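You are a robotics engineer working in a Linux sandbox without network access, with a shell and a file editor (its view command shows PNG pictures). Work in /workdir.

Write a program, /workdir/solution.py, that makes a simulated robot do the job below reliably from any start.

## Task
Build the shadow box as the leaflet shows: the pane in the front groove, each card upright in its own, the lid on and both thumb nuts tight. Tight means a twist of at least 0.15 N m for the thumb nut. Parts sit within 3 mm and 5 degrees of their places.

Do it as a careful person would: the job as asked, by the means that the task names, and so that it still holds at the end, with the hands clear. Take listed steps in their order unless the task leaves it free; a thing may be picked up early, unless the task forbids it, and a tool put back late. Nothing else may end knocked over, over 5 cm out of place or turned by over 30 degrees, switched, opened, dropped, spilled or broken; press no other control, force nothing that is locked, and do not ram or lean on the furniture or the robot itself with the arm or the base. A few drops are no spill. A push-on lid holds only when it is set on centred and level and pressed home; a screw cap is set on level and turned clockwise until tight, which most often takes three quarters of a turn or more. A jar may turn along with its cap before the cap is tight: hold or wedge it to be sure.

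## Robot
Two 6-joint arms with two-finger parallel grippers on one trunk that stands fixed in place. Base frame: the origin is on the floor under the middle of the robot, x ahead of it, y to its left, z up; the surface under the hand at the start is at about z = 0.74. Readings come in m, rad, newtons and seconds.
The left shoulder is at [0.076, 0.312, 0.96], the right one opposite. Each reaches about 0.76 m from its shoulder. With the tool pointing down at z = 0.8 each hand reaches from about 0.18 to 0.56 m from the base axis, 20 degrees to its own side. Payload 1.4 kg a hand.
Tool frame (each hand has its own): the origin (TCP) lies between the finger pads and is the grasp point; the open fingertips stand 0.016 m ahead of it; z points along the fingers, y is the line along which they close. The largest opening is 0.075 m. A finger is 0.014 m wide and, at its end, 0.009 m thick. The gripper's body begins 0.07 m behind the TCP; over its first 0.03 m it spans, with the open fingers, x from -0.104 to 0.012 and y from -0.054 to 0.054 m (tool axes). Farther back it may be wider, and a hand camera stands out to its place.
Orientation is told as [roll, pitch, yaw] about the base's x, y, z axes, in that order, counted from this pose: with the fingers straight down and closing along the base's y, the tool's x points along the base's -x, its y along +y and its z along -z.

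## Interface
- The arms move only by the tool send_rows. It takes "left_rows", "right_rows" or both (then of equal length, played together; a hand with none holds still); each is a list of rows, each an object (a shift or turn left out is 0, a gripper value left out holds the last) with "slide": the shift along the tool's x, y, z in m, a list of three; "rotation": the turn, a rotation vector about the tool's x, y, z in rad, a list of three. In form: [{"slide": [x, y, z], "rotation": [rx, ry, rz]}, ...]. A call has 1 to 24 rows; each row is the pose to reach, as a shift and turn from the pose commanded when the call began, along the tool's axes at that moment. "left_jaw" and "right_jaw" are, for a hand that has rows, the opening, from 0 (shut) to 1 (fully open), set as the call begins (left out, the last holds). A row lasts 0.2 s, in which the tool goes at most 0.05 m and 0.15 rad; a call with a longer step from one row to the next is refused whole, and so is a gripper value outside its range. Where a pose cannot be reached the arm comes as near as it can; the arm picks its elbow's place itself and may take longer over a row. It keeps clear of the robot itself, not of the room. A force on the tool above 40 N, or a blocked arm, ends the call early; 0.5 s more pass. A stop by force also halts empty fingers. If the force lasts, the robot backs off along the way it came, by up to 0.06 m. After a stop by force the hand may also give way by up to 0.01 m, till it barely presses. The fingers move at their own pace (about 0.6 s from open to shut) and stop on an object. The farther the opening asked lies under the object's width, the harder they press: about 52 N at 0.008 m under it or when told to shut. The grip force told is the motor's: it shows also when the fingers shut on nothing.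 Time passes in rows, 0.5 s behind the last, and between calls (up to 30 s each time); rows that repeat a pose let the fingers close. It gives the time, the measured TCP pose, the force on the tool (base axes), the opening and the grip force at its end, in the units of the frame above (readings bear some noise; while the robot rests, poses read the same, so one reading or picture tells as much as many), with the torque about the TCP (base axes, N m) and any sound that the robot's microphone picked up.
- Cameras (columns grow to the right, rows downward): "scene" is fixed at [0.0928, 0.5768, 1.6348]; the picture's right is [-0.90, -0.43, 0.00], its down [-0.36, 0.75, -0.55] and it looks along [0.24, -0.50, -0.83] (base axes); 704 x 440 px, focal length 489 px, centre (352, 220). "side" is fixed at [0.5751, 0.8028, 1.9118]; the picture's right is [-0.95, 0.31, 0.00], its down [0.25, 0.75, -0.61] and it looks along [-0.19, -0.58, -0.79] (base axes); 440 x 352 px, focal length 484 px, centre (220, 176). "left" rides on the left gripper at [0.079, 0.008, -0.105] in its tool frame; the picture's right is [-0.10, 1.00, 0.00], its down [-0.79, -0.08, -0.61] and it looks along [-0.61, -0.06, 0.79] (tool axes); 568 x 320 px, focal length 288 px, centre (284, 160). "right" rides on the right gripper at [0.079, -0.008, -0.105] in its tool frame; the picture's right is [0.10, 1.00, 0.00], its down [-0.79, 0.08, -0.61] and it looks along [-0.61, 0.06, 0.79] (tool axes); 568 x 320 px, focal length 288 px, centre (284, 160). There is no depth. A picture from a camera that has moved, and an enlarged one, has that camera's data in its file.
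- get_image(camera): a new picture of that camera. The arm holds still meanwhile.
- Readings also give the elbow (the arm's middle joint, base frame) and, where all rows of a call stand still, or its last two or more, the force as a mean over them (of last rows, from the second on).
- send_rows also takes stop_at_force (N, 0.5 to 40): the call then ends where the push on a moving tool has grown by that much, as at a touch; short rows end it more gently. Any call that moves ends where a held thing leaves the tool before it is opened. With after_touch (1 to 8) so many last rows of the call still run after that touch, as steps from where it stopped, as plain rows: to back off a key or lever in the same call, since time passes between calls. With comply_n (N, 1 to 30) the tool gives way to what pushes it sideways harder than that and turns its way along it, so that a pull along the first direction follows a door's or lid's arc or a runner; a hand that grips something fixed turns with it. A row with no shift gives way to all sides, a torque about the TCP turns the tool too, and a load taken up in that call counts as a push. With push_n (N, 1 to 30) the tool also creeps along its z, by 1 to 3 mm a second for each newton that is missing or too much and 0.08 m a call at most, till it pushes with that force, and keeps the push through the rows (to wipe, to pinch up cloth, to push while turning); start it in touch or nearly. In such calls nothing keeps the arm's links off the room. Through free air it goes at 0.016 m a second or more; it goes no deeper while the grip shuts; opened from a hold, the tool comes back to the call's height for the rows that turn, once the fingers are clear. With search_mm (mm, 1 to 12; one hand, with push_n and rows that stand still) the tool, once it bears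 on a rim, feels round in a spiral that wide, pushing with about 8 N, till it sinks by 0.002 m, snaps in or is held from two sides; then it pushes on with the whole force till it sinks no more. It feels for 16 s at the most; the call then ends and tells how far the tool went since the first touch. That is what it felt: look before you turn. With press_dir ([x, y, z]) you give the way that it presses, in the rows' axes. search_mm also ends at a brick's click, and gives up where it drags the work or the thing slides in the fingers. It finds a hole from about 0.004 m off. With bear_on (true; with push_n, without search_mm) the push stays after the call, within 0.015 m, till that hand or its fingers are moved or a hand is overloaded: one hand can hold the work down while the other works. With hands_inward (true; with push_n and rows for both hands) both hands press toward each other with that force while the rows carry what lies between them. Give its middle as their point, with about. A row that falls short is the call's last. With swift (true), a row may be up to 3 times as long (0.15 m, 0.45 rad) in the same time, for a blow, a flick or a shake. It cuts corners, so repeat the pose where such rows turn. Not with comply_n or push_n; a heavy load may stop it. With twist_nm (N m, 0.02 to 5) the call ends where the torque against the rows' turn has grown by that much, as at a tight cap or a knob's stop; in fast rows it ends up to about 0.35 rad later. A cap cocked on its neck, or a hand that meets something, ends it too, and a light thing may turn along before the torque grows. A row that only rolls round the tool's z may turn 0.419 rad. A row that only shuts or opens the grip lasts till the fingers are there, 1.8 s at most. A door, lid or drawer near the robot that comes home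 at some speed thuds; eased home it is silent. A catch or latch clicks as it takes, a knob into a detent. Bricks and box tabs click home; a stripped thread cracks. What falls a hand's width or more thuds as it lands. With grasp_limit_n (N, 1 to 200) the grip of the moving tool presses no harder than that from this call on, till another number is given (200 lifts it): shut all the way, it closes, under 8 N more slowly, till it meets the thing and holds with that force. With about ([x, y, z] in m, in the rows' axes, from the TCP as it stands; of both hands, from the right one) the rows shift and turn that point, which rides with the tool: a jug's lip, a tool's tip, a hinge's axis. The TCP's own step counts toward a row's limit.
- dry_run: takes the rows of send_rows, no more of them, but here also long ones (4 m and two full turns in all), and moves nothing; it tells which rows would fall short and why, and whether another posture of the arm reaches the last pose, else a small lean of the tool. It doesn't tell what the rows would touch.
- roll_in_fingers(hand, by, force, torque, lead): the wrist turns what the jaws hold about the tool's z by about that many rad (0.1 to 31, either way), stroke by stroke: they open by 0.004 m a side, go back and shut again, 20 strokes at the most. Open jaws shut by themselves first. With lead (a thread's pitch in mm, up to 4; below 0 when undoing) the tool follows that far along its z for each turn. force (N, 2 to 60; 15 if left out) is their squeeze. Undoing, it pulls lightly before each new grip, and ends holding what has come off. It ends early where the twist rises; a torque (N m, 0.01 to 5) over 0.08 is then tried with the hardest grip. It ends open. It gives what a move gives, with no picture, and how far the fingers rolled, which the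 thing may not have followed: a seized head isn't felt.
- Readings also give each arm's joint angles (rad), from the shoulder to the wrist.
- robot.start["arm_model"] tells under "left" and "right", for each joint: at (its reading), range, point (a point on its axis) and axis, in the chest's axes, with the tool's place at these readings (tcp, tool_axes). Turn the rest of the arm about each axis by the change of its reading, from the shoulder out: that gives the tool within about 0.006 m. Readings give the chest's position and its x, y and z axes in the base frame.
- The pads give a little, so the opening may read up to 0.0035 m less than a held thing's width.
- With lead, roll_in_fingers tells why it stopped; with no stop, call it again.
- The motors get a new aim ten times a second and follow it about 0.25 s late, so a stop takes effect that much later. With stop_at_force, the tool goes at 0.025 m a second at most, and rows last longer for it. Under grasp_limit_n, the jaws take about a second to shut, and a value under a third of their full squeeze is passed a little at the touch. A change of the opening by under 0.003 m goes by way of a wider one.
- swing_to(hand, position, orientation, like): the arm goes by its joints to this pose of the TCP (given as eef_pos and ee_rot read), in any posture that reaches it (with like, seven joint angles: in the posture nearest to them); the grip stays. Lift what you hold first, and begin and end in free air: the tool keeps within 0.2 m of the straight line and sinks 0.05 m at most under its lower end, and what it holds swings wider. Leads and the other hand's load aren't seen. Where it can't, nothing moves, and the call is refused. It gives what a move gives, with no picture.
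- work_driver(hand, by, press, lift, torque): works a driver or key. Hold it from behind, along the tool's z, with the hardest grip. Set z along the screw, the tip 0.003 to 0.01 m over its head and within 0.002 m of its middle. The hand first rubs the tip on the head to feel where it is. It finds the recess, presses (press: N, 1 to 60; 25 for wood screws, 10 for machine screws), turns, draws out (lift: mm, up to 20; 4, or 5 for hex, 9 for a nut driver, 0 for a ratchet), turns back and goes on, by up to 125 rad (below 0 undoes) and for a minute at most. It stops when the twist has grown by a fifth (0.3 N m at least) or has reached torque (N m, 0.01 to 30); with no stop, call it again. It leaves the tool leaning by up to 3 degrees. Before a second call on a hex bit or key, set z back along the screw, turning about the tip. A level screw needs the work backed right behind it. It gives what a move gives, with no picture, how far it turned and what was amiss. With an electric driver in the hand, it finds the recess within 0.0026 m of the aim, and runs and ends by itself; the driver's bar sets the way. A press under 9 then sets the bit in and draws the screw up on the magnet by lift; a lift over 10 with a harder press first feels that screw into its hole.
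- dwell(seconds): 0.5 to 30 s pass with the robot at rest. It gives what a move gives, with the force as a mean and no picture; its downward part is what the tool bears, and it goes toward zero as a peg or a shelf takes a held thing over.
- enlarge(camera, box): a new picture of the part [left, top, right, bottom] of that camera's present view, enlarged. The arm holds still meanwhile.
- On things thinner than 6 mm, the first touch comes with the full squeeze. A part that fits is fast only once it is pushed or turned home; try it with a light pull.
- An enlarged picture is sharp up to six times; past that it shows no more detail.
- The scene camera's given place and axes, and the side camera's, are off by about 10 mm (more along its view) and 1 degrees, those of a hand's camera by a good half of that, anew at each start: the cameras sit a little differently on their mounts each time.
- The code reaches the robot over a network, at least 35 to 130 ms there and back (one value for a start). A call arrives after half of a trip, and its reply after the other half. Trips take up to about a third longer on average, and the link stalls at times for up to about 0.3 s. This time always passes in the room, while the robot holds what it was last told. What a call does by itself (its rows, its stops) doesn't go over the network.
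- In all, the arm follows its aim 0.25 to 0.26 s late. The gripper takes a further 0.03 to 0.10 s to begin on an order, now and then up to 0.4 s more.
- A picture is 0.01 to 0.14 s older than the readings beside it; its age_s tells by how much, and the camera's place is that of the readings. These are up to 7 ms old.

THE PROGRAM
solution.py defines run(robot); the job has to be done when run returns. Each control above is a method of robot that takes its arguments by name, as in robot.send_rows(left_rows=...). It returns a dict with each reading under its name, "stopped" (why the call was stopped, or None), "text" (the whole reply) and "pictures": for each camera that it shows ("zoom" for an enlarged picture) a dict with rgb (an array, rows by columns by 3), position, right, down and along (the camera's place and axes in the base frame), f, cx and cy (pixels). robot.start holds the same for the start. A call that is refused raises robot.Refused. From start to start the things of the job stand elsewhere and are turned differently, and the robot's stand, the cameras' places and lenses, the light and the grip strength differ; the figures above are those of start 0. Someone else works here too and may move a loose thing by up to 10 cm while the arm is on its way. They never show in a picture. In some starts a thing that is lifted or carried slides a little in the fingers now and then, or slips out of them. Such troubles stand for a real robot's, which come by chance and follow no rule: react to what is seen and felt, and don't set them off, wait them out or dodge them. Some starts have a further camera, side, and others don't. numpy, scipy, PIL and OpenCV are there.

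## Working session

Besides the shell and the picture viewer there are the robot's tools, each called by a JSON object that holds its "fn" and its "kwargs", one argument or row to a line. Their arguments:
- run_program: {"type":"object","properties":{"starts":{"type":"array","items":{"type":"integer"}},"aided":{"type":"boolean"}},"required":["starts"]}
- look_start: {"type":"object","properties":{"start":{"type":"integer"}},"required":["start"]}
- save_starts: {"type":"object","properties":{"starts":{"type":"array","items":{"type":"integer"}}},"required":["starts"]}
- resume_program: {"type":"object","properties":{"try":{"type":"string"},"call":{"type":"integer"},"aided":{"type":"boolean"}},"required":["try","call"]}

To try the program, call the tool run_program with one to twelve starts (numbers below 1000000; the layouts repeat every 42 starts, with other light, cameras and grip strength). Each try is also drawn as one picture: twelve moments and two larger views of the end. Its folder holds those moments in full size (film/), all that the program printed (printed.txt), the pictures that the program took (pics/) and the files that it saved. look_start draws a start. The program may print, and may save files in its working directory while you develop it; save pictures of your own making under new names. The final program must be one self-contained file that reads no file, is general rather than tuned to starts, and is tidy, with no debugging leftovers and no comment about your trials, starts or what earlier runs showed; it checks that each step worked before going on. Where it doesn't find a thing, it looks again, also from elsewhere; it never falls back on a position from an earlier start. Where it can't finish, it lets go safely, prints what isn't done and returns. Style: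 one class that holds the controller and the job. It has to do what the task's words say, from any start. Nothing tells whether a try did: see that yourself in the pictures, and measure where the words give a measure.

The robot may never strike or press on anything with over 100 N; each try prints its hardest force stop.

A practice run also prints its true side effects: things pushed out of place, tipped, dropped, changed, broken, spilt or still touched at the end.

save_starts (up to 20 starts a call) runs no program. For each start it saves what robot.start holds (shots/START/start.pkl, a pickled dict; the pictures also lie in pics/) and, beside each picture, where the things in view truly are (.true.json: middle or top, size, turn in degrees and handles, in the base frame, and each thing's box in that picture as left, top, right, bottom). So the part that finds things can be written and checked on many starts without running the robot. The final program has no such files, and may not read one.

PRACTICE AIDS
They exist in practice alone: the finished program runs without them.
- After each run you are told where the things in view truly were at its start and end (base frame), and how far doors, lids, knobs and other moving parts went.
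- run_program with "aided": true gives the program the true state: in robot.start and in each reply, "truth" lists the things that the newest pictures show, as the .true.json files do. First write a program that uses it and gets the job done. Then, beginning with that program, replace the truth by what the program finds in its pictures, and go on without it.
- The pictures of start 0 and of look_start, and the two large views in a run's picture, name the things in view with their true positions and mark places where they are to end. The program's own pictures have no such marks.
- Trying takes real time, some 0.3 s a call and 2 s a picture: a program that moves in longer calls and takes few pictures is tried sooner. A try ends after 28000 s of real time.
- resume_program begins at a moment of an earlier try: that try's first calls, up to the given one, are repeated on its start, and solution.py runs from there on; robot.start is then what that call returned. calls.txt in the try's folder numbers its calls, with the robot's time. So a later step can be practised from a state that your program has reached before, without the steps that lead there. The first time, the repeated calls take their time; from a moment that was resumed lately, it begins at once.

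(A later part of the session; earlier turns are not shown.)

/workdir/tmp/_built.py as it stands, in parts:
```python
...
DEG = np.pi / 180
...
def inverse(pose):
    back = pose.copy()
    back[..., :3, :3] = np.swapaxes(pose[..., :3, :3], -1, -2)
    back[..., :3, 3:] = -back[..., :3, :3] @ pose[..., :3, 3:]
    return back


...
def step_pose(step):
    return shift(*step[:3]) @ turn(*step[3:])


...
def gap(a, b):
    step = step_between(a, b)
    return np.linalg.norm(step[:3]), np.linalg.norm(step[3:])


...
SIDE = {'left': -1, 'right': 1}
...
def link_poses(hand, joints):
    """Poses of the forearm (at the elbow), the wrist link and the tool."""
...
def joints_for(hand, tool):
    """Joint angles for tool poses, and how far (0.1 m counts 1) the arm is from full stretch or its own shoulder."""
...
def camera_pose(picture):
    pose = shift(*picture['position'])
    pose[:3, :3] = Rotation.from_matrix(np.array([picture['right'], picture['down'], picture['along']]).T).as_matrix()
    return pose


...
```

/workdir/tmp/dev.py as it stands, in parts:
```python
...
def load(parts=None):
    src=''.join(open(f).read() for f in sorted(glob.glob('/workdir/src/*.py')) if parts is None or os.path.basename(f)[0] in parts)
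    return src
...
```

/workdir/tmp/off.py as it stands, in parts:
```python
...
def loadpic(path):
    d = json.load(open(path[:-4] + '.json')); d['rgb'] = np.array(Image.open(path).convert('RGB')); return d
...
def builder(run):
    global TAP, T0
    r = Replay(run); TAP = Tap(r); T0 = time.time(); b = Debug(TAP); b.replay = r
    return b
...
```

{"fn": "resume_program", "kwargs": {
  "try": "061_start595",
  "call": 83
}}

```text
start 595: the program ran to its end; ended at 170 s after 1 calls; force stops 0; side effects: sb glow is still touched; picture: runs/067_start595/film.png
truly, at the start (base frame, m): box frame middle [0.414, -0.076, 0.808], turned 107.0 degrees; front pane middle [0.434, -0.308, 0.796], turned -96.0 degrees; snow card middle [0.496, 0.207, 0.796], turned -64.0 degrees; fir card middle [0.481, -0.313, 0.796], turned -96.0 degrees; village card middle [0.453, 0.186, 0.796], turned -64.0 degrees; hill card middle [0.529, -0.318, 0.796], turned -96.0 degrees; mountain card middle [0.539, 0.228, 0.796], turned -64.0 degrees; sky card middle [0.577, -0.323, 0.796], turned -96.0 degrees; backing card middle [0.582, 0.249, 0.796], turned -64.0 degrees; frame lid middle [0.337, 0.138, 0.753], turned -90.0 degrees; thumb nut middle [0.3, -0.231, 0.747], turned 54.0 degrees; thumb nut middle [0.367, -0.268, 0.747], turned 70.0 degrees; ribbon reel middle [0.385, 0.505, 0.749], turned -80.0 degrees; red mailer right inner wall middle [0.393, 0.635, 0.741], turned to -0.0 degrees (shut 90.0, open 0.0); red mailer right wall top middle [0.393, 0.665, 0.741], turned to -0.0 degrees (shut 90.0, open 0.0); red mailer right front ear middle [0.315, 0.704, 0.741], turned to -0.0 degrees (shut 90.0, open 0.0)
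truly, at the end (base frame, m): box frame middle [0.418, -0.072, 0.808], turned 149.0 degrees; front pane middle [0.411, -0.303, 0.796], turned -100.0 degrees; snow card middle [0.496, 0.207, 0.796], turned -64.0 degrees; fir card middle [0.458, -0.311, 0.796], turned -100.0 degrees; village card middle [0.452, 0.186, 0.796], turned -64.0 degrees; hill card middle [0.505, -0.321, 0.796], turned -100.0 degrees; mountain card middle [0.539, 0.228, 0.796], turned -64.0 degrees; sky card middle [0.553, -0.328, 0.796], turned -100.0 degrees; backing card middle [0.386, -0.105, 0.936], turned -32.0 degrees; frame lid middle [0.337, 0.138, 0.753], turned -90.0 degrees; thumb nut middle [0.3, -0.231, 0.747], turned 54.0 degrees; thumb nut middle [0.367, -0.268, 0.747], turned 70.0 degrees; card holder middle [0.482, -0.315, 0.754], turned -100.0 degrees; card holder middle [0.517, 0.217, 0.754], turned -64.0 degrees; shadow box leaflet middle [0.777, -0.149, 0.873], turned -94.0 degrees
truly, parts that move: red mailer right inner wall turns from 90 (shut) to 0 (open) degrees: -0 at the start, -0 to -0 on the way, -0 at the end; red mailer right wall top turns from 90 (shut) to 0 (open) degrees: -0 at the start, -0 to -0 on the way, -0 at the end; red mailer right front ear turns from 90 (shut) to 0 (open) degrees: -0 at the start, -0 to -0 on the way, -0 at the end
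stopped: None
t: 169.7
left_eef_pos: [0.3735, -0.12, 1.0054]
left_ee_rot: [-0.066, -0.567, -0.475]
left_ft_force: [2.4, -3.3, 0.3]
left_wrist_torque: [0.04, -0.02, -0.03]
left_grip_width: 0.0015
left_finger_force: 50.2
left_joint angles: [0.956, 0.716, 0.0, 0.801, 1.086, 1.763, 0.41]
left_elbow: [0.1709, 0.1428, 1.1578]
right_eef_pos: [0.2762, -0.282, 1.098]
right_ee_rot: [0.613, -0.897, -0.117]
right_ft_force: [0.3, -0.9, 1.1]
right_wrist_torque: [0.02, 0.05, -0.01]
right_grip_width: 0.0751
right_finger_force: 0.1
right_joint angles: [-0.49, -0.614, 0.0, 2.014, 1.094, 0.696, -0.363]
right_elbow: [-0.0578, -0.2365, 1.1725]
right joints allow a turn about the tool's z of: [2.793, -1.745]
chest position: [0.0, 0.0, 0.96]
chest axes: [[1.0, 0.0, 0.0], [0.0, 1.0, 0.0], [0.0, 0.0, 1.0]]
```

```bash
cd /workdir && cat src/b_arm.py src/f_space.py
```

```text
# ---------------------------------------------------------------- the arms

SIDE = {'left': -1, 'right': 1}
OTHER = {'left': 'right', 'right': 'left'}
JOINT_LOW = np.array([-2.583, -1.536, 0.035, -1.536, 0.035, -2.059])
JOINT_HIGH = np.array([3.019, 2.059, 3.054, 1.536, 3.107, 2.059])
UPPER_ARM, FOREARM, WRIST_LINK = 0.264, np.hypot(0.06, 0.245), 0.074
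FOREARM_BEND = np.arctan2(0.06, 0.245)
WRIST_TO_TCP = shift(0.044, 0, 0.1663)
CAMERA_POINT = np.array([0.083, 0, -0.127, 1])


def shoulder(hand):
    return shift(0.06, -0.3 * SIDE[hand], 0.96)


def within_range(motors):
    """Motor angles inside their ranges. An elbow that is nearly straight is bent such that the tool stays put."""
    too_straight = np.maximum(FOREARM_BEND + 0.12 - np.asarray(motors)[..., 2:3], 0)
    return np.clip(motors + too_straight * [0, -0.49, 1, -0.51, 0, 0], JOINT_LOW + 0.004, JOINT_HIGH - 0.004)


def link_poses(hand, joints):
    """Poses of the forearm (at the elbow), the wrist link and the tool."""
    q, side = np.moveaxis(np.asarray(joints), -1, 0), SIDE[hand]
    elbow = shoulder(hand) @ turn(z=side * q[0]) @ shift(0.02) @ turn(y=q[1]) @ shift(z=UPPER_ARM) @ turn(y=q[2])
    wrist = elbow @ shift(-0.06, 0, 0.245) @ turn(y=q[3])
    tool = wrist @ shift(z=WRIST_LINK) @ turn(x=side * (q[4] - np.pi / 2)) @ turn(z=side * q[5]) @ WRIST_TO_TCP
    return elbow, wrist, tool


def joints_for(hand, tool):
    """Joint angles for tool poses, and how far (0.1 m counts 1) the arm is from full stretch or its own shoulder."""
    side, rows = SIDE[hand], np.moveaxis(tool[..., :3, :], -2, 0)
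    x, y, z = (row @ inverse(WRIST_TO_TCP)[:, 3] - at for row, at in zip(rows, shoulder(hand)[:3, 3]))
    bearing = np.arctan2(y, x)
    cos, sin = np.cos(bearing)[..., None], np.sin(bearing)[..., None]
    outward, across = cos * rows[0] + sin * rows[1], cos * rows[1] - sin * rows[0]
    pitch = np.arctan2(outward[..., 2], rows[2][..., 2]) % (2 * np.pi)
    swing = np.arcsin(np.clip(-across[..., 2], -1, 1))
    roll = np.arctan2(across[..., 0], across[..., 1])
    out, up = np.hypot(x, y) - 0.02 - WRIST_LINK * np.sin(pitch), z - WRIST_LINK * np.cos(pitch)
    span = np.hypot(out, up)
    bend = np.arccos(np.clip((span ** 2 - UPPER_ARM ** 2 - FOREARM ** 2) / (2 * UPPER_ARM * FOREARM), -1, 1))
    lift = np.arctan2(out, up) - np.arctan2(FOREARM * np.sin(bend), UPPER_ARM + FOREARM * np.cos(bend))
    bend = bend + FOREARM_BEND
    joints = np.stack([side * bearing, lift, bend, pitch - lift - bend, np.pi / 2 + side * swing, side * roll], -1)
    camera = np.linalg.norm((tool @ CAMERA_POINT)[..., :3] - shoulder(hand)[:3, 3] - [0, 0, 0.012], axis=-1) - 0.094
    wrist = np.hypot(np.hypot(x, y), z / 2) - 0.136
    return joints, 10 * np.min([UPPER_ARM + FOREARM - span, camera, wrist], axis=0)




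# ---------------------------------------------------------------- free space

def slab(xs, ys, zs):
    return SAME, *np.array([xs, ys, zs]).T


def blocks_of(things):
    return [(pose, low, high) for shape, pose in things for low, high in shape.bounds]


def padded(blocks):
    return [(pose, low - 0.015, high + 0.015) for pose, low, high in blocks]


def moved_balls(pose, balls):
    centres = apply(pose, balls[:, :3])
    return np.concatenate([centres, np.broadcast_to(balls[:, 3:], centres.shape[:-1] + (1,))], -1)


def clearance(balls, blocks):
    """For each set of balls, the least distance to the blocks (below zero: inside one); 0.1 m at most."""
    least, balls = np.full(balls.shape[:-2], 0.1), np.float32(balls)
    for pose, low, high in blocks:
        local = (balls[..., :3] - np.float32(apply(pose, (low + high) / 2))) @ np.float32(pose[:3, :3])
        x, y, z = np.moveaxis(abs(local) - np.float32(high - low) / 2, -1, 0)
        outside = np.sqrt(np.maximum(x, 0) ** 2 + np.maximum(y, 0) ** 2 + np.maximum(z, 0) ** 2)
        inside = np.minimum(np.maximum(np.maximum(x, y), z), 0)
        least = np.minimum(least, (outside + inside - balls[..., 3]).min(-1, initial=0.1))
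    return least


def in_sight(eyes, marks, blocks):
    """For each eye, the share of the marks that the blocks do not hide from it."""
    lines = marks[:, None] + (eyes[:, None, None] - marks[:, None]) * np.linspace(0.03, 0.8, 20)[:, None]
    return (clearance(np.concatenate([lines, 0 * lines[..., :1]], -1), blocks) > 0).mean(1)


def arm_balls(hand, joints, opening, load=()):
    links = link_poses(hand, joints)
    sets = [(links[link], shape.balls) for link, shape in ARM] + [(links[2], finger_balls(opening))]
    sets += [(links[2] @ offset, shape.balls) for shape, offset in load]
    return np.concatenate([moved_balls(*pair) for pair in sets], -2)


JOINT_LEVERS = np.array([0.45, 0.5, 0.4, 0.27, 0.2, 0.14])
PARKS = grid((-0.5, -0.25, 0, 0.25), (-0.45, -0.25), (0.9, 1.3, 1.6, 1.9), (1.0, 1.4), (np.pi / 2,), (0,))
DETOURS = grid((0,), (0, -0.12, -0.26, -0.5), (-0.2, 0, 0.25), (-0.25, 0, 0.2), (0,), (0,))


def joint_line(start, goal, step):
    return np.linspace(start, goal, 2 + int(joint_way(start, goal) / step))


def joint_way(a, b):
    return np.linalg.norm((a - b) * JOINT_LEVERS, axis=-1)


def find_route(start, goal, space, wanted):
    """Corners of a short way through joint space that keeps its distance; space gives that distance."""
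    vias = np.vstack([end + DETOURS for end in (start, goal, (start + goal) / 2)])
    vias = vias[((vias > JOINT_LOW + 0.05) & (vias < JOINT_HIGH - 0.05)).all(1)]
    nodes = np.vstack([start, goal, vias[space(vias) > 0.4 * wanted]])
    cost = joint_way(nodes[:, None], nodes) + 0.03
    tried = set()
    while True:
        before, corners = dijkstra(cost, indices=0, return_predecessors=True)[1], [1]
        while corners[0]:
            corners.insert(0, before[corners[0]])
        fresh = [leg for leg in zip(corners, corners[1:]) if leg not in tried]
        if not fresh:
            return nodes[corners]
        for leg in fresh:
            room = space(joint_line(*nodes[list(leg)], 0.012))
            cost[leg] += 0.03 * np.sum(np.maximum(1 - room / wanted, 0) ** 2 + 30 * (room < 0))
            tried.add(leg)
```

```bash
cd /tmp/w && cat > /tmp/t4.py <<'E'
exec(open('/workdir/tmp/off.py').read())
b = builder('/workdir/runs/062_start595')
mount0 = {h: b.mount[h].copy() for h in SIDE}
P = '/workdir/runs/061_start595/pics/'
for n in ('087_right', '090_left', '103_zoom', '104_left', '111_zoom', '112_left', '119_zoom', '120_left', '126_zoom', '127_left', '130_zoom', '131_left', '134_zoom', '135_left'):
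    hand = 'left' if 'left' in n else 'right'
    pic = loadpic(P + n + '.png')
    tool = camera_pose(pic) @ inverse(mount0[hand])
    print(n, np.round(tool[:3, 3], 4), np.round(joints_for(hand, tool)[0], 3), {k: v for k, v in pic.items() if k not in ('rgb', 'position', 'right', 'down', 'along', 'cx', 'cy')})
E
python /tmp/t4.py; ls /workdir/runs/061_start595/film
```

```text
087_right [ 0.4627 -0.1038  0.904 ] [ 0.522  0.961  0.724  1.467  1.612 -0.57 ] {'f': 287.9, 'age_s': 0.043}
090_left [0.5757 0.254  0.91  ] [ 0.011  0.79   1.029  0.985  1.114 -0.987] {'f': 287.9, 'age_s': 0.035}
103_zoom [ 0.2337 -0.2639  1.0236] [-0.28  -0.433  2.055  1.353  0.915 -0.568] {'f': 443.0, 'age_s': 0.04}
104_left [ 0.4128 -0.1103  0.9806] [0.931 0.688 0.988 0.852 1.886 0.331] {'f': 287.9, 'age_s': 0.02}
111_zoom [ 0.2336 -0.2638  1.0236] [-0.279 -0.433  2.055  1.353  0.915 -0.567] {'f': 481.0, 'age_s': 0.038}
112_left [ 0.3677 -0.1283  0.9778] [0.961 0.632 1.07  0.85  1.72  0.416] {'f': 287.9, 'age_s': 0.041}
119_zoom [ 0.2336 -0.2638  1.0235] [-0.28  -0.433  2.056  1.353  0.915 -0.567] {'f': 473.6, 'age_s': 0.019}
120_left [ 0.3765 -0.1199  0.9787] [0.945 0.623 1.082 0.842 1.731 0.374] {'f': 287.9, 'age_s': 0.022}
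126_zoom [ 0.2336 -0.2638  1.0235] [-0.28  -0.433  2.056  1.353  0.915 -0.567] {'f': 463.7, 'age_s': 0.034}
127_left [ 0.3784 -0.1205  0.984 ] [0.947 0.612 1.087 0.83  1.744 0.378] {'f': 287.9, 'age_s': 0.037}
130_zoom [ 0.2336 -0.2638  1.0235] [-0.28  -0.433  2.056  1.353  0.915 -0.567] {'f': 472.5, 'age_s': 0.048}
131_left [ 0.3761 -0.1228  0.9797] [0.945 0.62  1.087 0.825 1.705 0.321] {'f': 287.9, 'age_s': 0.017}
134_zoom [ 0.2335 -0.2639  1.0235] [-0.28  -0.433  2.056  1.353  0.915 -0.568] {'f': 475.6, 'age_s': 0.035}
135_left [ 0.3806 -0.128   0.9715] [0.946 0.607 1.158 0.728 1.714 0.321] {'f': 287.9, 'age_s': 0.015}
00_0s.png
01_17s.png
02_45s.png
03_93s.png
04_120s.png
05_144s.png
06_184s.png
07_219s.png
08_264s.png
09_311s.png
10_396s.png
11_447s.png
```

{"fn": "resume_program", "kwargs": {
  "try": "061_start595",
  "call": 78
}}

```text
start 595: the program ran to its end; ended at 151 s after 1 calls; force stops 0; side effects: sb glow is still touched; picture: runs/068_start595/film.png
truly, at the start (base frame, m): box frame middle [0.414, -0.076, 0.808], turned 107.0 degrees; front pane middle [0.434, -0.308, 0.796], turned -96.0 degrees; snow card middle [0.496, 0.207, 0.796], turned -64.0 degrees; fir card middle [0.481, -0.313, 0.796], turned -96.0 degrees; village card middle [0.453, 0.186, 0.796], turned -64.0 degrees; hill card middle [0.529, -0.318, 0.796], turned -96.0 degrees; mountain card middle [0.539, 0.228, 0.796], turned -64.0 degrees; sky card middle [0.577, -0.323, 0.796], turned -96.0 degrees; backing card middle [0.582, 0.249, 0.796], turned -64.0 degrees; frame lid middle [0.337, 0.138, 0.753], turned -90.0 degrees; thumb nut middle [0.3, -0.231, 0.747], turned 54.0 degrees; thumb nut middle [0.367, -0.268, 0.747], turned 70.0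 degrees; ribbon reel middle [0.385, 0.505, 0.749], turned -80.0 degrees; red mailer right inner wall middle [0.393, 0.635, 0.741], turned to -0.0 degrees (shut 90.0, open 0.0); red mailer right wall top middle [0.393, 0.665, 0.741], turned to -0.0 degrees (shut 90.0, open 0.0); red mailer right front ear middle [0.315, 0.704, 0.741], turned to -0.0 degrees (shut 90.0, open 0.0)
truly, at the end (base frame, m): box frame middle [0.418, -0.072, 0.808], turned 149.0 degrees; front pane middle [0.411, -0.303, 0.796], turned -100.0 degrees; snow card middle [0.496, 0.207, 0.796], turned -64.0 degrees; fir card middle [0.458, -0.311, 0.796], turned -100.0 degrees; village card middle [0.452, 0.186, 0.796], turned -64.0 degrees; hill card middle [0.505, -0.321, 0.796], turned -100.0 degrees; mountain card middle [0.539, 0.228, 0.796], turned -64.0 degrees; sky card middle [0.553, -0.328, 0.796], turned -100.0 degrees; backing card middle [0.584, 0.249, 0.904], turned -64.0 degrees; frame lid middle [0.337, 0.138, 0.753], turned -90.0 degrees; thumb nut middle [0.3, -0.231, 0.747], turned 54.0 degrees; thumb nut middle [0.367, -0.268, 0.747], turned 70.0 degrees; card holder middle [0.517, 0.217, 0.754], turned -64.0 degrees; card holder middle [0.482, -0.315, 0.754], turned -100.0 degrees; shadow box leaflet middle [0.777, -0.149, 0.873], turned -94.0 degrees; ribbon reel middle [0.385, 0.505, 0.749], turned -80.0 degrees
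truly, parts that move: red mailer right inner wall turns from 90 (shut) to 0 (open) degrees: -0 at the start, -0 to -0 on the way, -0 at the end; red mailer right wall top turns from 90 (shut) to 0 (open) degrees: -0 at the start, -0 to -0 on the way, -0 at the end; red mailer right front ear turns from 90 (shut) to 0 (open) degrees: -0 at the start, -0 to -0 on the way, -0 at the end
stopped: None
t: 151.3
left_eef_pos: [0.5938, 0.2545, 0.9908]
left_ee_rot: [0.129, -0.604, -1.15]
left_ft_force: [-4.5, -0.8, -3.1]
left_wrist_torque: [0.02, -0.34, -0.02]
left_grip_width: 0.0015
left_finger_force: 50.2
left_joint angles: [0.003, 0.92, 0.0, 0.485, 1.332, 1.093, -1.005]
left_elbow: [0.2899, 0.2998, 1.1188]
right_eef_pos: [0.462, -0.1033, 0.9052]
right_ee_rot: [-0.03, 0.031, 1.091]
right_ft_force: [-1.6, -0.8, -0.3]
right_wrist_torque: [0.0, -0.01, 0.02]
right_grip_width: 0.05
right_finger_force: 0.0
right_joint angles: [0.524, 0.96, 0.0, 0.723, 1.471, 1.613, -0.567]
right_elbow: [0.2665, -0.1855, 1.1115]
left joints allow a turn about the tool's z of: [1.047, 0.0]
chest position: [0.0, 0.0, 0.96]
chest axes: [[1.0, 0.0, 0.0], [0.0, 1.0, 0.0], [0.0, 0.0, 1.0]]
```

```bash
cd /workdir && cat > /tmp/t5.py <<'E'
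import pickle, glob, collections, re, numpy as np
c = collections.Counter(); ex = {}
moved = []
for f in sorted(glob.glob('/workdir/runs/0[3-6]*/dump.pkl')):
    try: calls = pickle.load(open(f, 'rb'))[1]
    except Exception as e: continue
    prev = None
    for n, name, kw, rep in [x[:4] for x in calls]:
        if not isinstance(rep, dict): continue
        s = rep.get('stopped')
        if s:
            k = re.sub(r'[-\d.]+', '#', s); c[k] += 1; ex.setdefault(k, []).append((f.split('/')[3], n, s, [a for a in kw if 'rows' in a]))
        if 'left_eef_pos' in rep:
            if prev is not None and name == 'send_rows':
                idle = 'left' if 'left_rows' not in kw else 'right'
                d = np.linalg.norm(np.subtract(rep[idle + '_eef_pos'], prev[idle + '_eef_pos']))
                moved.append((d, f.split('/')[3], n, idle, s, prev[idle + '_joint angles'][3]))
            prev = rep
for k, v in c.most_common(): print(v, k, ex[k][:3])
d = np.array([m[0] for m in moved]); print(len(d), np.percentile(d, [50, 90, 99, 99.9]) * 1e3, [(t, int((d > t / 1e3).sum())) for t in (3, 5, 8, 12, 20)])
for m in sorted(moved, reverse=True)[:25]: print(m)
E
python /tmp/t5.py; sed -n 1,200p src/i_plan.py
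```

```text
287 stopped in row # (right hand): the torque grew by the amount asked; the commanded pose is now the measured one [('030_start20', 478, 'stopped in row 15 (right hand): the torque grew by the amount asked; the commanded pose is now the measured one', ['right_rows']), ('030_start20', 488, 'stopped in row 3 (right hand): the torque grew by the amount asked; the commanded pose is now the measured one', ['right_rows']), ('030_start20', 494, 'stopped in row 9 (right hand): the torque grew by the amount asked; the commanded pose is now the measured one', ['right_rows'])]
121 stopped in row # (right hand): the force on the tool changed by as much as was asked; the commanded pose now lies on the row's line, as far along as the tool got [('030_start20', 368, "stopped in row 2 (right hand): the force on the tool changed by as much as was asked; the commanded pose now lies on the row's line, as far along as the tool got", ['right_rows']), ('030_start21', 50, "stopped in row 2 (right hand): the force on the tool changed by as much as was asked; the commanded pose now lies on the row's line, as far along as the tool got", ['right_rows']), ('030_start21', 55, "stopped in row 2 (right hand): the force on the tool changed by as much as was asked; the commanded pose now lies on the row's line, as far along as the tool got", ['right_rows'])]
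32 stopped in row # (left hand): the torque grew by the amount asked; the commanded pose is now the measured one [('030_start23', 658, 'stopped in row 13 (left hand): the torque grew by the amount asked; the commanded pose is now the measured one', ['left_rows']), ('030_start23', 666, 'stopped in row 19 (left hand): the torque grew by the amount asked; the commanded pose is now the measured one', ['left_rows']), ('030_start26', 482, 'stopped in row 14 (left hand): the torque grew by the amount asked; the commanded pose is now the measured one', ['left_rows'])]
28 stopped in row # (right hand): the force on the tool passed its limit at # N (the readings are from after the stop); the commanded pose is now the measured one [('034_start266', 686, 'stopped in row 1 (right hand): the force on the tool passed its limit at 40 N (the readings are from after the stop); the commanded pose is now the measured one', ['right_rows']), ('036_start266', 1, 'stopped in row 7 (right hand): the force on the tool passed its limit at 40 N (the readings are from after the stop); the commanded pose is now the measured one', ['right_rows']), ('036_start266', 3, 'stopped in row 1 (right hand): the force on the tool passed its limit at 42 N (the readings are from after the stop); the commanded pose is now the measured one', ['right_rows'])]
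16 stopped in row # (right hand): the held thing left the tool; the commanded pose is now the measured one [('030_start27', 274, 'stopped in row 7 (right hand): the held thing left the tool; the commanded pose is now the measured one', ['right_rows']), ('030_start27', 436, 'stopped in row 8 (right hand): the held thing left the tool; the commanded pose is now the measured one', ['right_rows']), ('034_start63', 98, 'stopped in row 6 (right hand): the held thing left the tool; the commanded pose is now the measured one', ['right_rows'])]
16 stopped in row # (left hand): the force on the tool changed by as much as was asked; the commanded pose now lies on the row's line, as far along as the tool got [('030_start31', 313, "stopped in row 4 (left hand): the force on the tool changed by as much as was asked; the commanded pose now lies on the row's line, as far along as the tool got", ['left_rows']), ('030_start31', 328, "stopped in row 5 (left hand): the force on the tool changed by as much as was asked; the commanded pose now lies on the row's line, as far along as the tool got", ['left_rows']), ('034_start264', 333, "stopped in row 2 (left hand): the force on the tool changed by as much as was asked; the commanded pose now lies on the row's line, as far along as the tool got", ['left_rows'])]
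7 stopped in row # (right hand): it sank and bears again, or is held from two sides; the commanded pose is now the measured one [('030_start25', 204, 'stopped in row 6 (right hand): it sank and bears again, or is held from two sides; the commanded pose is now the measured one', ['right_rows']), ('036_start266', 5, 'stopped in row 6 (right hand): it sank and bears again, or is held from two sides; the commanded pose is now the measured one', ['right_rows']), ('036_start266', 10, 'stopped in row 6 (right hand): it sank and bears again, or is held from two sides; the commanded pose is now the measured one', ['right_rows'])]
7 stopped in row # (left hand): the force on the tool passed its limit at # N (the readings are from after the stop); the commanded pose is now the measured one [('054_start473', 71, 'stopped in row 7 (left hand): the force on the tool passed its limit at 41 N (the readings are from after the stop); the commanded pose is now the measured one', ['left_rows']), ('058_start36', 51, 'stopped in row 5 (left hand): the force on the tool passed its limit at 40 N (the readings are from after the stop); the commanded pose is now the measured one', ['left_rows']), ('058_start36', 55, 'stopped in row 2 (left hand): the force on the tool passed its limit at 40 N (the readings are from after the stop); the commanded pose is now the measured one', ['left_rows'])]
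3 stopped in row # (left hand): the held thing left the tool; the commanded pose is now the measured one [('030_start29', 105, 'stopped in row 8 (left hand): the held thing left the tool; the commanded pose is now the measured one', ['left_rows']), ('034_start258', 245, 'stopped in row 9 (left hand): the held thing left the tool; the commanded pose is now the measured one', ['left_rows']), ('040_start308', 302, 'stopped in row 9 (left hand): the held thing left the tool; the commanded pose is now the measured one', ['left_rows'])]
40538 [0.         0.2236068  0.94339811 1.87699385] [(3, 8), (5, 2), (8, 2), (12, 2), (20, 2)]
(np.float64(0.42969478702911906), '035_start266', 542, 'left', None, 1.852)
(np.float64(0.2737727159524849), '050_start423', 488, 'left', None, 2.613)
(np.float64(0.004305810028322123), '030_start20', 88, 'left', None, 0.438)
(np.float64(0.0038704004960727007), '054_start473', 104, 'left', None, 0.826)
(np.float64(0.0035071355833500503), '041_start345', 69, 'right', None, 0.901)
(np.float64(0.003371943060017467), '034_start70', 160, 'right', None, 0.735)
(np.float64(0.0033436506994602233), '049_start425', 165, 'right', None, 2.051)
(np.float64(0.003220248437620814), '038_start64', 30, 'left', None, 0.897)
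(np.float64(0.0028178005607210534), '049_start425', 100, 'right', None, 2.077)
(np.float64(0.002796426290821956), '030_start20', 110, 'left', None, 1.201)
(np.float64(0.0026888659319496905), '041_start364', 69, 'left', None, 0.466)
(np.float64(0.002628687885618977), '046_start383', 225, 'right', None, 2.066)
(np.float64(0.002628687885618977), '045_start383', 225, 'right', None, 2.066)
(np.float64(0.002626785107312754), '030_start28', 490, 'left', None, 0.691)
(np.float64(0.0025768197453450363), '041_start339', 128, 'left', None, 1.286)
(np.float64(0.0025337718918639835), '046_start383', 121, 'right', None, 2.115)
(np.float64(0.0025337718918639835), '045_start383', 121, 'right', None, 2.115)
(np.float64(0.002501999200639405), '040_start304', 333, 'left', None, 0.901)
(np.float64(0.0024999999999999667), '055_start515', 80, 'left', None, 1.302)
(np.float64(0.0024269322199022966), '038_start269', 68, 'left', None, 0.552)
(np.float64(0.0024083189157584543), '057_start36', 72, 'left', None, 1.454)
(np.float64(0.0024020824298928525), '041_start341', 142, 'right', None, 1.997)
(np.float64(0.002349468024894097), '041_start341', 257, 'right', None, 0.475)
(np.float64(0.0022999999999999687), '040_start301', 83, 'left', None, 0.703)
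(np.float64(0.00228691932520589), '030_start26', 520, 'left', None, 1.306)

    # ------------------------------------------------------------ planning

    def ease(self, hand, poses, moves, grips):
        """For each pose of a thing and each grip, the least room that the arm has and leaves in these moves."""
        tools = [(poses @ move)[..., None, :, :] @ grips for move in moves]
        wrist = tools[-1][..., :2, :] @ inverse(WRIST_TO_TCP)[:, 3]
        apart = np.linalg.norm(wrist - shoulder(OTHER[hand])[:2, 3], axis=-1)
        rooms = [self.reach(hand, tool)[1] for tool in tools]
        return np.min([*rooms, np.clip(2.5 * (apart - 0.27), 0.04, AMPLE)], axis=0)

    def pick_merits(self, hand, name):
        """How well each grip suits for taking the thing when its turn has come, the box aside."""
        kind, pose = KINDS[name], self.pose(name)
        tools, trunk = pose @ kind.grips, self.room[1:2]
        joints = joints_for(hand, tools)[0]
        balls, as_read = (arm_balls(hand, angles, kind.opening) for angles in (joints, joints - self.offsets[hand]))
        things = blocks_of(self.placed(['leaflet', *self.family('box'), *STEPS[:STEPS.index(name) + 1]]))
        merits = np.min([self.ease(hand, pose, LIFT, kind.grips), 20 * clearance(balls, things),
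                         10 * clearance(balls, self.fixtures()[2:]) - 0.04, 8 * clearance(as_read, trunk) + 0.05,
                         12 * clearance(as_read[:, -len(finger_balls(0)):], trunk) - 0.1], axis=0)
        eyes = (shift(z=HOVER) @ tools @ self.mount[hand])[:, :3, 3]
        return merits + 0.05 * in_sight(eyes, pose[None, :3, 3], blocks_of([(TRUNK, SAME)]))

    def merits(self, hand, name, boxes, picks):
        """For each pose of the box, seat and grip: how well the hand can bring the thing to that seat."""
        kind, usable = KINDS[name], np.flatnonzero(picks > min(0.02, picks.max() - 0.1))
        balls = arm_balls(hand, joints_for(hand, self.pose(name) @ kind.grips[usable])[0], kind.opening)
        balls = balls[:, (balls[..., 2] - balls[..., 3] < TABLE + STUD_TOP * MM + 0.02).any(0)]
        apart = np.array([clearance(balls, [(box, *BOX_BOUNDS)]) for box in boxes])
        taking = np.minimum(picks[usable], 20 * apart + 0.05)
        seats = boxes[:, None] @ kind.seats
        if name in NUTS:
            by_tilt = self.ease(hand, seats, kind.moves, kind.grips[:len(NUT_TILTS)])
            placing = np.minimum(by_tilt, by_tilt[..., :1])[..., usable % len(NUT_TILTS)]
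        else:
            placing = self.ease(hand, seats, kind.moves, kind.grips[usable])
        merits = np.full((len(boxes), len(kind.seats), len(picks)), -1.0, np.float32)
        merits[..., usable] = np.minimum(placing, taking[:, None]) - self.awkward[hand, name][usable]
        return merits

    def options(self, name):
        """For each hand, seat and grip: how well the thing can be brought to its place as things stand."""
        boxes = self.pose('box')[None]
        return np.array([self.merits(hand, name, boxes, self.pick_merits(hand, name))[0] for hand in SIDE])

    def prospects(self, name):
        """The options for the seats open to a thing, and those seats. A nut leaves the other a stud that suits."""
        table, seats = self.options(name), KINDS[name].seats
        if name not in NUTS:
            return table, seats
        ends = seats[:, 0, 3] > 0
        if name == NUTS[0]:
            second = self.options(NUTS[1])
            end = max((False, True), key=lambda e: min(table[:, ends == e].max(), second[:, ends != e].max() + 0.02))
        else:
            end = self.things[NUTS[0]].offset[0, 3] < 0
        return table[:, ends == end], seats[ends == end]

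    def choose(self, name):
        """The best hand and grip for a thing, and the seats open to it."""
        table, seats = self.prospects(name)
        if table.max() < -0.25:
            raise Stuck(f'the {name} or its place is out of reach')
        hand, _, grip = np.unravel_index(table.argmax(), table.shape)
        return list(SIDE)[hand], KINDS[name].grips[grip], seats

    def box_merits(self, boxes):
        """How well all that is still to be done can be done with the box at these poses."""
        tasks = {}
        for name in STEPS[len(self.done):]:
            picks = {hand: self.pick_merits(hand, name) for hand in SIDE}
            short = max(EASY + 0.05 - max(map(np.max, picks.values())), 0)
            best = np.max([self.merits(hand, name, boxes, picks[hand] + short).max(2) for hand in SIDE], axis=0)
            tasks[name] = best.reshape(len(boxes), 2, -1).max(2)
        nuts = [tasks.pop(name) for name in NUTS if name in tasks]
        merits = [task.max(1) for task in tasks.values()] + [np.minimum(nuts[0], nuts[-1][:, ::-1]).max(1)]
        return 0.8 * np.min(merits, axis=0) + 0.2 * np.mean(merits, axis=0)

    def holder_merits(self, name, poses):
        """How well the farthest sheet can be lifted from the holder at these poses."""
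        sheet = [sheet for sheet in HOLDERS[name] if self.things[sheet].on == name][-1]
        kind, places = KINDS[sheet], poses @ self.things[sheet].offset
        return np.max([self.ease(hand, places, LIFT, kind.grips) - kind.awkward for hand in SIDE], axis=(0, 2)) + 0.05

    def handling(self, name):
        """For each hand and grip: how well the lid or a nut can be taken, or laid down, where it is."""
        kind, box = KINDS[name], [(self.pose('box'), *BOX_BOUNDS)]
        tools = self.pose(name) @ kind.grips
        apart = [clearance(arm_balls(hand, joints_for(hand, tools)[0], kind.opening), box) for hand in SIDE]
        merits = np.minimum([self.pick_merits(hand, name) for hand in SIDE], 20 * np.array(apart) + 0.05)
        return merits - [self.awkward[hand, name] for hand in SIDE]

    def free_places(self, name, poses):
        """For each of these poses of a thing: whether it is clear of the others there, and whether on the table."""
        points = np.vstack([apply(offset, shape.points) for shape, offset in self.parts(name)])
        outline = np.c_[points, np.zeros(len(points))][spread_out(points * [1, 1, 0.2], 150)]
        blocks, there = self.obstacles(self.family(name))[1:], moved_balls(poses, outline)
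        margin = min(12 * MM, clearance(moved_balls(level(self.pose(name)), outline), blocks) - 2 * MM)
        return np.array([clearance(there, blocks) > margin, there[..., 0].min(1) > self.table_edge - 0.01])

    def plan_shove(self, name, targets, merits_of):
        """The hand, grip and target with which moving a thing on the table gains most; None if it gains nothing."""
        kind, start, blocks = KINDS[name], level(self.pose(name)), self.obstacles(self.family(name))[1:]
        targets = targets[self.free_places(name, targets).all(0)]
        turns = abs(wrap(yaw_of(targets) - yaw_of(start)))
        effort = np.linalg.norm(targets[:, :3, 3] - start[:3, 3], axis=1) + 0.06 * turns
        gains = (merits_of(targets) - merits_of(start[None]) - 0.15 * effort) * (effort > 0.015)
        for index in np.argsort(-gains)[:(gains > 0.01).sum()]:
            way = along(start, targets[index], np.linspace(0, 1, 12))
            if not self.free_places(name, way)[0].all():
                continue
            options = []
            for hand in self.free_hands():
                merits = np.minimum(self.ease(hand, way, LIFT[:1], kind.grips).min(0),
                                    self.ease(hand, start, LIFT, kind.grips)) - self.awkward[hand, name]
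                for grip in np.argsort(-merits)[:min((merits > 0.03).sum(), 6)]:
                    joints = joints_for(hand, way @ kind.grips[grip])[0]
                    smooth = abs(np.diff(joints, axis=0)).max() < 0.5
                    if smooth and clearance(arm_balls(hand, joints, kind.opening), blocks).min() > 0.01:
                        options.append((merits[grip], hand, grip))
            if options:
                _, hand, grip = max(options)
                return hand, kind.grips[grip], targets[index]
        return None

    def plan_box(self, name):
        if not self.done and self.box_merits(self.pose(name)[None])[0] < EASY:
            places = grid(np.arange(0.26, 0.47, 0.02), np.arange(-0.18, 0.11, 0.02), np.arange(0, 360, 15) * DEG)
            return self.plan_shove(name, standing(*places.T), self.box_merits)
        return None

    def plan_part(self, name):
        """The hand, grip and place for laying down the lid or a nut anew, if no grip suits it both here and there."""
        start, merit = self.pose(name), self.prospects(name)[0].max()
        if name in SHEETS or merit > 0.02:
            return None
        turns = (0,) if name in NUTS else np.arange(-2, 3) * 30 * DEG
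        targets, taking, plan = self.poses_near(level(start), 0.16, 0.04, turns), self.handling(name), None
        for target in targets[self.free_places(name, targets).all(0) & (targets[:, 1, 3] < 0.3)]:
            self.put(name, target)
            both, effort = np.minimum(taking, self.handling(name)), np.dot(gap(start, target), (0.15, 0.01)) + 0.01
            score = min(both.max(), self.prospects(name)[0].max()) - effort if both.max() - effort > merit else merit
            if score > merit:
                hand, grip = np.unravel_index(both.argmax(), both.shape)
                merit, plan = score, (list(SIDE)[hand], KINDS[name].grips[grip], target)
        self.put(name, start)
        return plan

    def leeway(self, hand, name, tools):
        """How well the open hand can be at these tool poses round a nut, and rise from there."""
        joints, room = self.reach(hand, tools)
        free = clearance(arm_balls(hand, joints, NUT_JAWS), self.obstacles([name])[1:])
        return np.min([room, self.reach(hand, LIFT[1] @ tools)[1], 10 * free - 0.06], axis=0).clip(max=EASY)

    def plan_turn(self, name):
        """The hand and grip for a nut that lies tipped, and a pose in the open where it is let go, turned upward."""
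        shape, start, plans = self.things[name].shape, self.pose(name), []
        rolls = ROLLS if shape is NUT_RESTS[-1] else SAME[None]
        places = standing(*grid(np.arange(0.26, 0.5, 0.03), np.arange(-0.4, 0.3, 0.03), yaw_of(ROLLS)).T)
        way = np.linalg.norm(places[:, :3, 3] - start[:3, 3], axis=1)
        for hand, grips in itertools.product(SIDE, shift(z=max(shape.solids[0][:, 2].mean(), 8 * MM)) @ LEANING_GRIPS):
            here = self.leeway(hand, name, start @ rolls[:, None] @ grips) - 0.02 * np.arange(len(grips))
            there = self.leeway(hand, name, places[:, None] @ grips[[0, -1]]).min(1) - 0.05 * way
            roll, lean = np.unravel_index(here.argmax(), here.shape)
            grip, tool = rolls[roll] @ grips[lean], places[there.argmax()] @ grips[-1]
            plans.append((here.max() + there.max(), hand, grip, tool @ inverse(grip)))
        merit, hand, grip, target = max(plans, key=lambda plan: plan[0])
        if merit < 0:
            raise Stuck(f'the {name} lies tipped over out of reach')
        return hand, grip, shift(z=TABLE - apply(target, np.vstack(shape.solids))[:, 2].min()) @ target

    def plan_holder(self, name):
        if self.family(name)[1:] and self.holder_merits(name, self.pose(name)[None])[0] < (0.03 if self.done else EASY):
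            targets = self.poses_near(self.homes[name], 0.044, 5.5 * MM, np.linspace(-25, 25, 11) * DEG)
            targets = targets[np.linalg.norm(targets[:, :3, 3] - self.homes[name][:3, 3], axis=1) < 44.5 * MM]
            return self.plan_shove(name, targets, lambda poses: self.holder_merits(name, poses))
        return None
```

```bash
cd /tmp/w && cat > /tmp/t6.py <<'E'
exec(open('/workdir/tmp/off.py').read())
rows = []
for f in sorted(glob.glob('/workdir/runs/0[4-6]*/dump.pkl')):
    d = os.path.dirname(f)
    if not os.path.exists(d + '/start.pkl'): continue
    try: states, calls = pickle.load(open(f, 'rb'))[:2]
    except Exception as e: continue
    start = pickle.load(open(d + '/start.pkl', 'rb'))
    fk = lambda rep, h: link_poses(h, np.delete(rep[h + '_joint angles'], 2))[2]
    cmd = {h: fk(start, h) for h in SIDE}; last = start
    for n, name, kw, rep in [x[:4] for x in calls]:
        if not isinstance(rep, dict): continue
        if name == 'swing_to':
            cmd[kw['hand']] = fk(last, kw['hand']); continue
        if name != 'send_rows': continue
        h = 'left' if 'left_rows' in kw else 'right'
        r = kw[h + '_rows'][-1]
        cmd[h] = cmd[h] @ step_pose(np.r_[r['slide'], r['rotation']])
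        if rep['stopped'] or 'push_n' in kw or 'out of reach' in rep['text']: cmd[h] = fk(rep, h)
        else:
            g = gap(cmd[h], fk(rep, h))
            rows.append((g[0] * 1e3, g[1] / DEG, os.path.basename(d), n, h, rep[h + '_grip_width'], rep[h + '_joint angles'][3], rep[h + '_ft_force']))
        last = rep
a = np.array([r[:2] for r in rows]); print(len(a)); print(np.percentile(a, [50, 90, 99, 99.9, 100], axis=0))
for r in sorted(rows, reverse=True)[:25]: print(r)
print()
for r in sorted(rows, key=lambda r: -r[1])[:25]: print(r)
E
python /tmp/t6.py
```

```text
Traceback (most recent call last):
  File "/tmp/t6.py", line 17, in <module>
    r = kw[h + '_rows'][-1]
        ~~~~~~~~~~~~~~~^^^^
TypeError: 'int' object is not subscriptable
```

```bash
cd /workdir && cat tmp/debug.py | cut -c1-220; cat tmp/main.py; cat tmp/m_two.py
```

```text
# ================= development harness =================
import pickle, time, traceback, os
np.set_printoptions(precision=4, suppress=True, linewidth=170)
TRUE = {'box': 'box frame', 'pane': 'front pane', 'lid': 'frame lid', 'leaflet': 'shadow box leaflet', 'holder': 'card holder', 'nut': 'thumb nut'}
def fmt(a, k=1, d=1): return '[' + ' '.join(f'{x * k:.{d}f}' for x in np.ravel(a)) + ']'
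def fstep(a, b):
    s = step_between(a, b); return fmt(s[:3], 1e3) + fmt(s[3:], 1 / DEG)
class Tap:
    def __init__(s, robot):
        s.r, s.start, s.Refused, s.n, s.truth, s.t, s.calls = robot, robot.start, robot.Refused, 0, [], 0, []
    def __getattr__(s, name):
        def call(**kw):
            try: r = getattr(s.r, name)(**kw)
            except s.Refused as e: log('REFUSED', e); raise
            s.n += 1; s.t = r.get('t', s.t)
            if r.get('pictures'): s.truth = r.get('truth', [])
            s.calls.append((s.n, name, {k: (len(v) if k.endswith('rows') else v) for k, v in kw.items()}, {k: v for k, v in r.items() if k != 'pictures'}))
            if r.get('stopped') or name not in ('send_rows', 'get_image', 'enlarge') or any(w in r['text'] for w in ('out of reach', 'sound', 'heard')) or 'search_mm' in kw:
                log('  !', name, '|', ' '.join(l for l in r['text'].split('\n') if not l.startswith(('left_', 'right_', 't:', 'chest', 'truth')) and 'joints allow' not in l)[:330])
            return r
        return call
LOG = []
def log(*a):
    LOG.append(f'{TAP.n:3d} {TAP.t:5.0f}s ' + ' '.join(str(x) for x in a))
class Debug(ShadowBoxBuilder):
    shots = 0
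    def true_of(self, name):
        key = TRUE.get(name.split()[-1], name + ' card'); shape = self.things[name].shape
        mid = apply(self.pose(name), (shape.low + shape.high) / 2)
        c = [t for t in TAP.truth if t['name'] == key]
        if not c: return ''
        t = min(c, key=lambda t: np.linalg.norm(mid - t['centre']))
        return f"err {fmt(mid - t['centre'] + ([0, 0, .0095] if name == 'box' else np.zeros(3)), 1e3)} {wrap(yaw_of(self.pose(name)) / DEG - t['yaw'], 180):.1f} tilt {t.get('tilt')}"
    def look(self, hand, around=None):
        v = super().look(hand, around); v.n = TAP.n
        return v
    def find(self, name, views, guesses, *a, **kw):
        t = time.process_time(); f = super().find(name, views, guesses, *a, **kw)
        if len(views) <= 2 and not self.unseen[2:3] or len(views) > 2:
            log('  find', name, [v.n for v in views] if len(views) < 4 else len(views), f'share {f.share:.2f} n {f.count:.0f}', fstep(self.pose(name), f.pose) if name in self.things or name in SIDE else '', f'{time.proce
            parts = kw.get('parts') or self.parts(name)
            for v in views if len(views) <= 2 else (): self.draw(v, [(s, f.pose @ o) for s, o in parts], name)
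        return f
    def draw(self, v, items, tag):
        im = cv2.resize(np.clip(v.image, 0, 255).astype(np.uint8)[:, :, ::-1], None, fx=1.5, fy=1.5, interpolation=cv2.INTER_CUBIC)
        for shape, pose in items:
            e = visible_edges(v, shape, pose, v.blockers + items, False, 900)
            for p, o in zip(e.pixels, e.border): cv2.circle(im, tuple(int(round(x * 16)) for x in ((p + .5) * 1.5 - .5)), 12, (0, 255, 0) if o else (255, 0, 255), -1, cv2.LINE_AA, 4)
        cv2.imwrite(f'f{v.n:03d}_{tag.replace(" ", "")}.jpg', im)
    def calibrate_joints(self, views, radius):
        r = super().calibrate_joints(views, radius); log('cal', len(r), 'of', len(views), *[fmt(self.offsets[h], 1 / DEG) for h in SIDE]); return r
    def slide(self, hand, goal, *a, **kw):
        t0 = self.tool(hand); r = super().slide(hand, goal, *a, **kw)
        if VERBOSE: log('    slide', hand[0], fmt(goal[:3, 3] - t0[:3, 3], 1e3), 'left', fstep(self.tool(hand), goal), 'F', fmt(self.now[hand + '_ft_force']), f'w {self.opening(hand) * 1e3:.1f}')
        return r
    def travel(self, hand, goal, *a, **kw):
        r = super().travel(hand, goal, *a, **kw)
        if len(self.unseen) < 3: log('    travel' if r else 'TRAVEL FAILED', hand[0], fmt(goal[:3, 3], 1, 3), 'left', fmt(goal[:3, 3] - self.tool(hand)[:3, 3], 1e3), f'room {self.reach(hand, goal)[1]:.2f} free {self.spac
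        return r
    def grasp(self, hand, name, grip):
        log('GRASP', name, hand, fmt(grip[:3, 3], 1e3, 0), f'tilt {np.degrees(np.arcsin(grip[2, 0])):.0f}'); r = super().grasp(hand, name, grip); log('  grasped', r, f'w {self.opening(hand) * 1e3:.1f}'); return r
    def move(self, name, *plan):
        log('SHOVE', name, fstep(level(self.pose(name)), plan[2])); super().move(name, *plan); log('  shoved, off', fstep(plan[2], self.pose(name)), self.true_of(name))
    def align(self, hand, name):
        self.save('a'); LOG.pop()
        r = super().align(hand, name); k = KINDS[name]
        seat = min(k.seats, key=lambda s: sum(gap(self.pose('box') @ s, self.pose(name)) * np.array([1, .05])))
        tb = [t for t in TAP.truth if t['name'] == 'box frame']; tn = [t for t in TAP.truth if t['name'] == TRUE.get(name.split()[-1], name + ' card')]; tr = ''
        if tb and tn:
            tn = min(tn, key=lambda t: np.linalg.norm(t['centre'] - self.pose(name)[:3, 3])); B = standing(*tb[0]['centre'][:2], tb[0]['yaw'] * DEG) @ seat
            sh = self.things[name].shape; mid = (sh.low + sh.high) / 2
            tr = 'mid believed ' + fmt(apply(inverse(self.pose('box') @ seat) @ self.pose(name), mid) - mid, 1e3) + ' true ' + fmt(apply(inverse(B), tn['centre']) - mid, 1e3) + f" tilt {tn['tilt']}"
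        log('  ALIGN', r, fstep(self.pose('box') @ seat, self.pose(name)), tr); return r
    def inspect(self, hand, name, seat, heights):
        self.save('i'); LOG.pop(); STATES[TAP.n]['args'] = hand, name, seat, heights
        r = super().inspect(hand, name, seat, heights); log('  INSPECT', name, r and fmt([r.aside, r.low, r.high], 1e3), self.truth_in_box(name, seat)); return r
    def truth_in_box(self, name, seat):
        tb = [t for t in TAP.truth if t['name'] == 'box frame']; tn = [t for t in TAP.truth if t['name'] == TRUE.get(name.split()[-1], name + ' card')]
        if not (tb and tn): return ''
        tn = min(tn, key=lambda t: np.linalg.norm(t['centre'] - self.pose(name)[:3, 3])); B = standing(*tb[0]['centre'][:2], tb[0]['yaw'] * DEG) @ seat
        sh = self.things[name].shape; mid = (sh.low + sh.high) / 2
        return 'true ' + fmt(apply(inverse(B), tn['centre']) - mid, 1e3) + f" yaw {tn['yaw']} tilt {tn['tilt']} box {tb[0]['centre'][:2]} {tb[0]['yaw']}"
    def roll(self, hand, seat, end, *a, **kw):
        r = super().roll(hand, seat, end, *a, **kw)
        if kw: log(f'  roll {r[0]:.2f} {r[1]} w {self.opening(hand) * 1e3:.1f} F', fmt(self.now[hand + '_ft_force']), 'T', fmt(self.now[hand + '_wrist_torque'], 1, 2))
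        return r
    def tighten(self, hand, seat, start):
        name = STEPS[len(self.done)]; t = self.truth_in_box(name, seat); t0 = self.tool(hand); r = super().tighten(hand, seat, start); log('  TIGHTEN', r, fstep(t0, self.tool(hand)), t); return r
    def regrip(self, hand, name, seat, angle):
        super().regrip(hand, name, seat, angle); log('  regrip', fstep(self.round_stud(seat, angle), self.tool(hand)), f'w {self.opening(hand) * 1e3:.1f}', self.truth_in_box(name, seat)); self.save('g'); LOG.pop()
    def carry_out(self, name):
        try: return super().carry_out(name)
        except Exception: log('EXC', traceback.format_exc()); raise
    def hunt(self, name, strict=True): log('HUNT', name); self.save('h'); LOG.pop(); super().hunt(name, strict)
    def seek(self, name, views, strict=True):
        r = super().seek(name, views, strict); log('  SEEK', name, r); return r
    def examine(self, name):
        self.save('e'); LOG.pop(); k = len(LOG); super().examine(name)
        log('  REST', [s is self.things[name].shape for s in NUT_RESTS].index(True), f'yaw {yaw_of(self.pose(name)) / DEG:.0f}', self.true_of(name), '|', ' '.join(l.split('share ')[1].split(' [')[0].replace(' n ', '/') f
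    def fetch(self, name): self.save('before ' + name); return super().fetch(name)
    def play(self, hand, *a, **kw):
        held = self.family(hand)
        try: return super().play(hand, *a, **kw)
        except Slipped:
            log('SLIPPED', held); self.save('slipped'); TAP.get_image(camera='scene'); log([t for t in TAP.truth if held[0].split()[-1] in t['name']]); raise
    def save(self, tag):
        d = {k: v for k, v in vars(self).items() if k not in ('robot', 'things', 'now', 'replay', 'room')}
        d['things'] = {n: ([k for k, s in ALL.items() if s is t.shape][0], t.on, t.offset) for n, t in self.things.items()}
        STATES[TAP.n] = pickle.loads(pickle.dumps(d)); log('== ', tag, f'real {time.time() - T0:.0f}s cpu {time.process_time():.0f}s')
    def restore(self, d):
        d = dict(d); d.pop('room', None); self.things = {n: SimpleNamespace(shape=ALL[k], on=on, offset=o) for n, (k, on, o) in d.pop('things').items()}; vars(self).update(d)
    def survey(self):
        if self.things: return
        try: super().survey()
        except Exception: log('EXC', traceback.format_exc()); raise
        TAP.get_image(camera='scene')
        for n in self.things:
            if self.things[n].on is None: log(n, fmt(self.pose(n)[:3, 3], 1, 3), f'{yaw_of(self.pose(n)) / DEG:.0f}', self.true_of(n), self.family(n)[1:])
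        log('wall', self.unseen[0][2][1]); self.save('survey')
ALL = {**SHAPES, **{'seated ' + k: s for k, s in SEATED.items()}, **{f'rest{k}': s for k, s in enumerate(NUT_RESTS)}}
STATES = {}; VERBOSE = True; RESUME = None
def run(robot):
    global TAP, T0
    TAP = Tap(robot); T0 = time.time()
    if RESUME:
        folder, call = RESUME; TAP.start = pickle.load(open(f'/workdir/runs/{folder}/start.pkl', 'rb'))
        states, calls = pickle.load(open(f'/workdir/runs/{folder}/dump.pkl', 'rb'))[:2]
        TAP.calls = [c for c in calls if c[0] <= call]; TAP.n = call; STATES.update({k: v for k, v in states.items() if k <= call})
    pickle.dump(dict(TAP.start), open('start.pkl', 'wb'))
    try:
        b = Debug(TAP)
        if RESUME: b.restore(states[max(k for k in states if k <= call)]); b.now = [c[3] for c in TAP.calls if 'left_joint angles' in c[3]][-1]
        main(b)
    except Exception:
        log(traceback.format_exc()); print(traceback.format_exc()[-600:])
    log(f'end real {time.time() - T0:.0f}s cpu {time.process_time():.0f}s')
    open('log.txt', 'w').write('\n'.join(LOG) + '\n'); pickle.dump((STATES, TAP.calls), open('dump.pkl', 'wb'))
def main(b):
    b.build(); log('DONE', b.done)
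def main(b):
    b.survey()
    for name in STEPS[:1]: b.carry_out(name); b.done.append(name)
    log('DONE')
```

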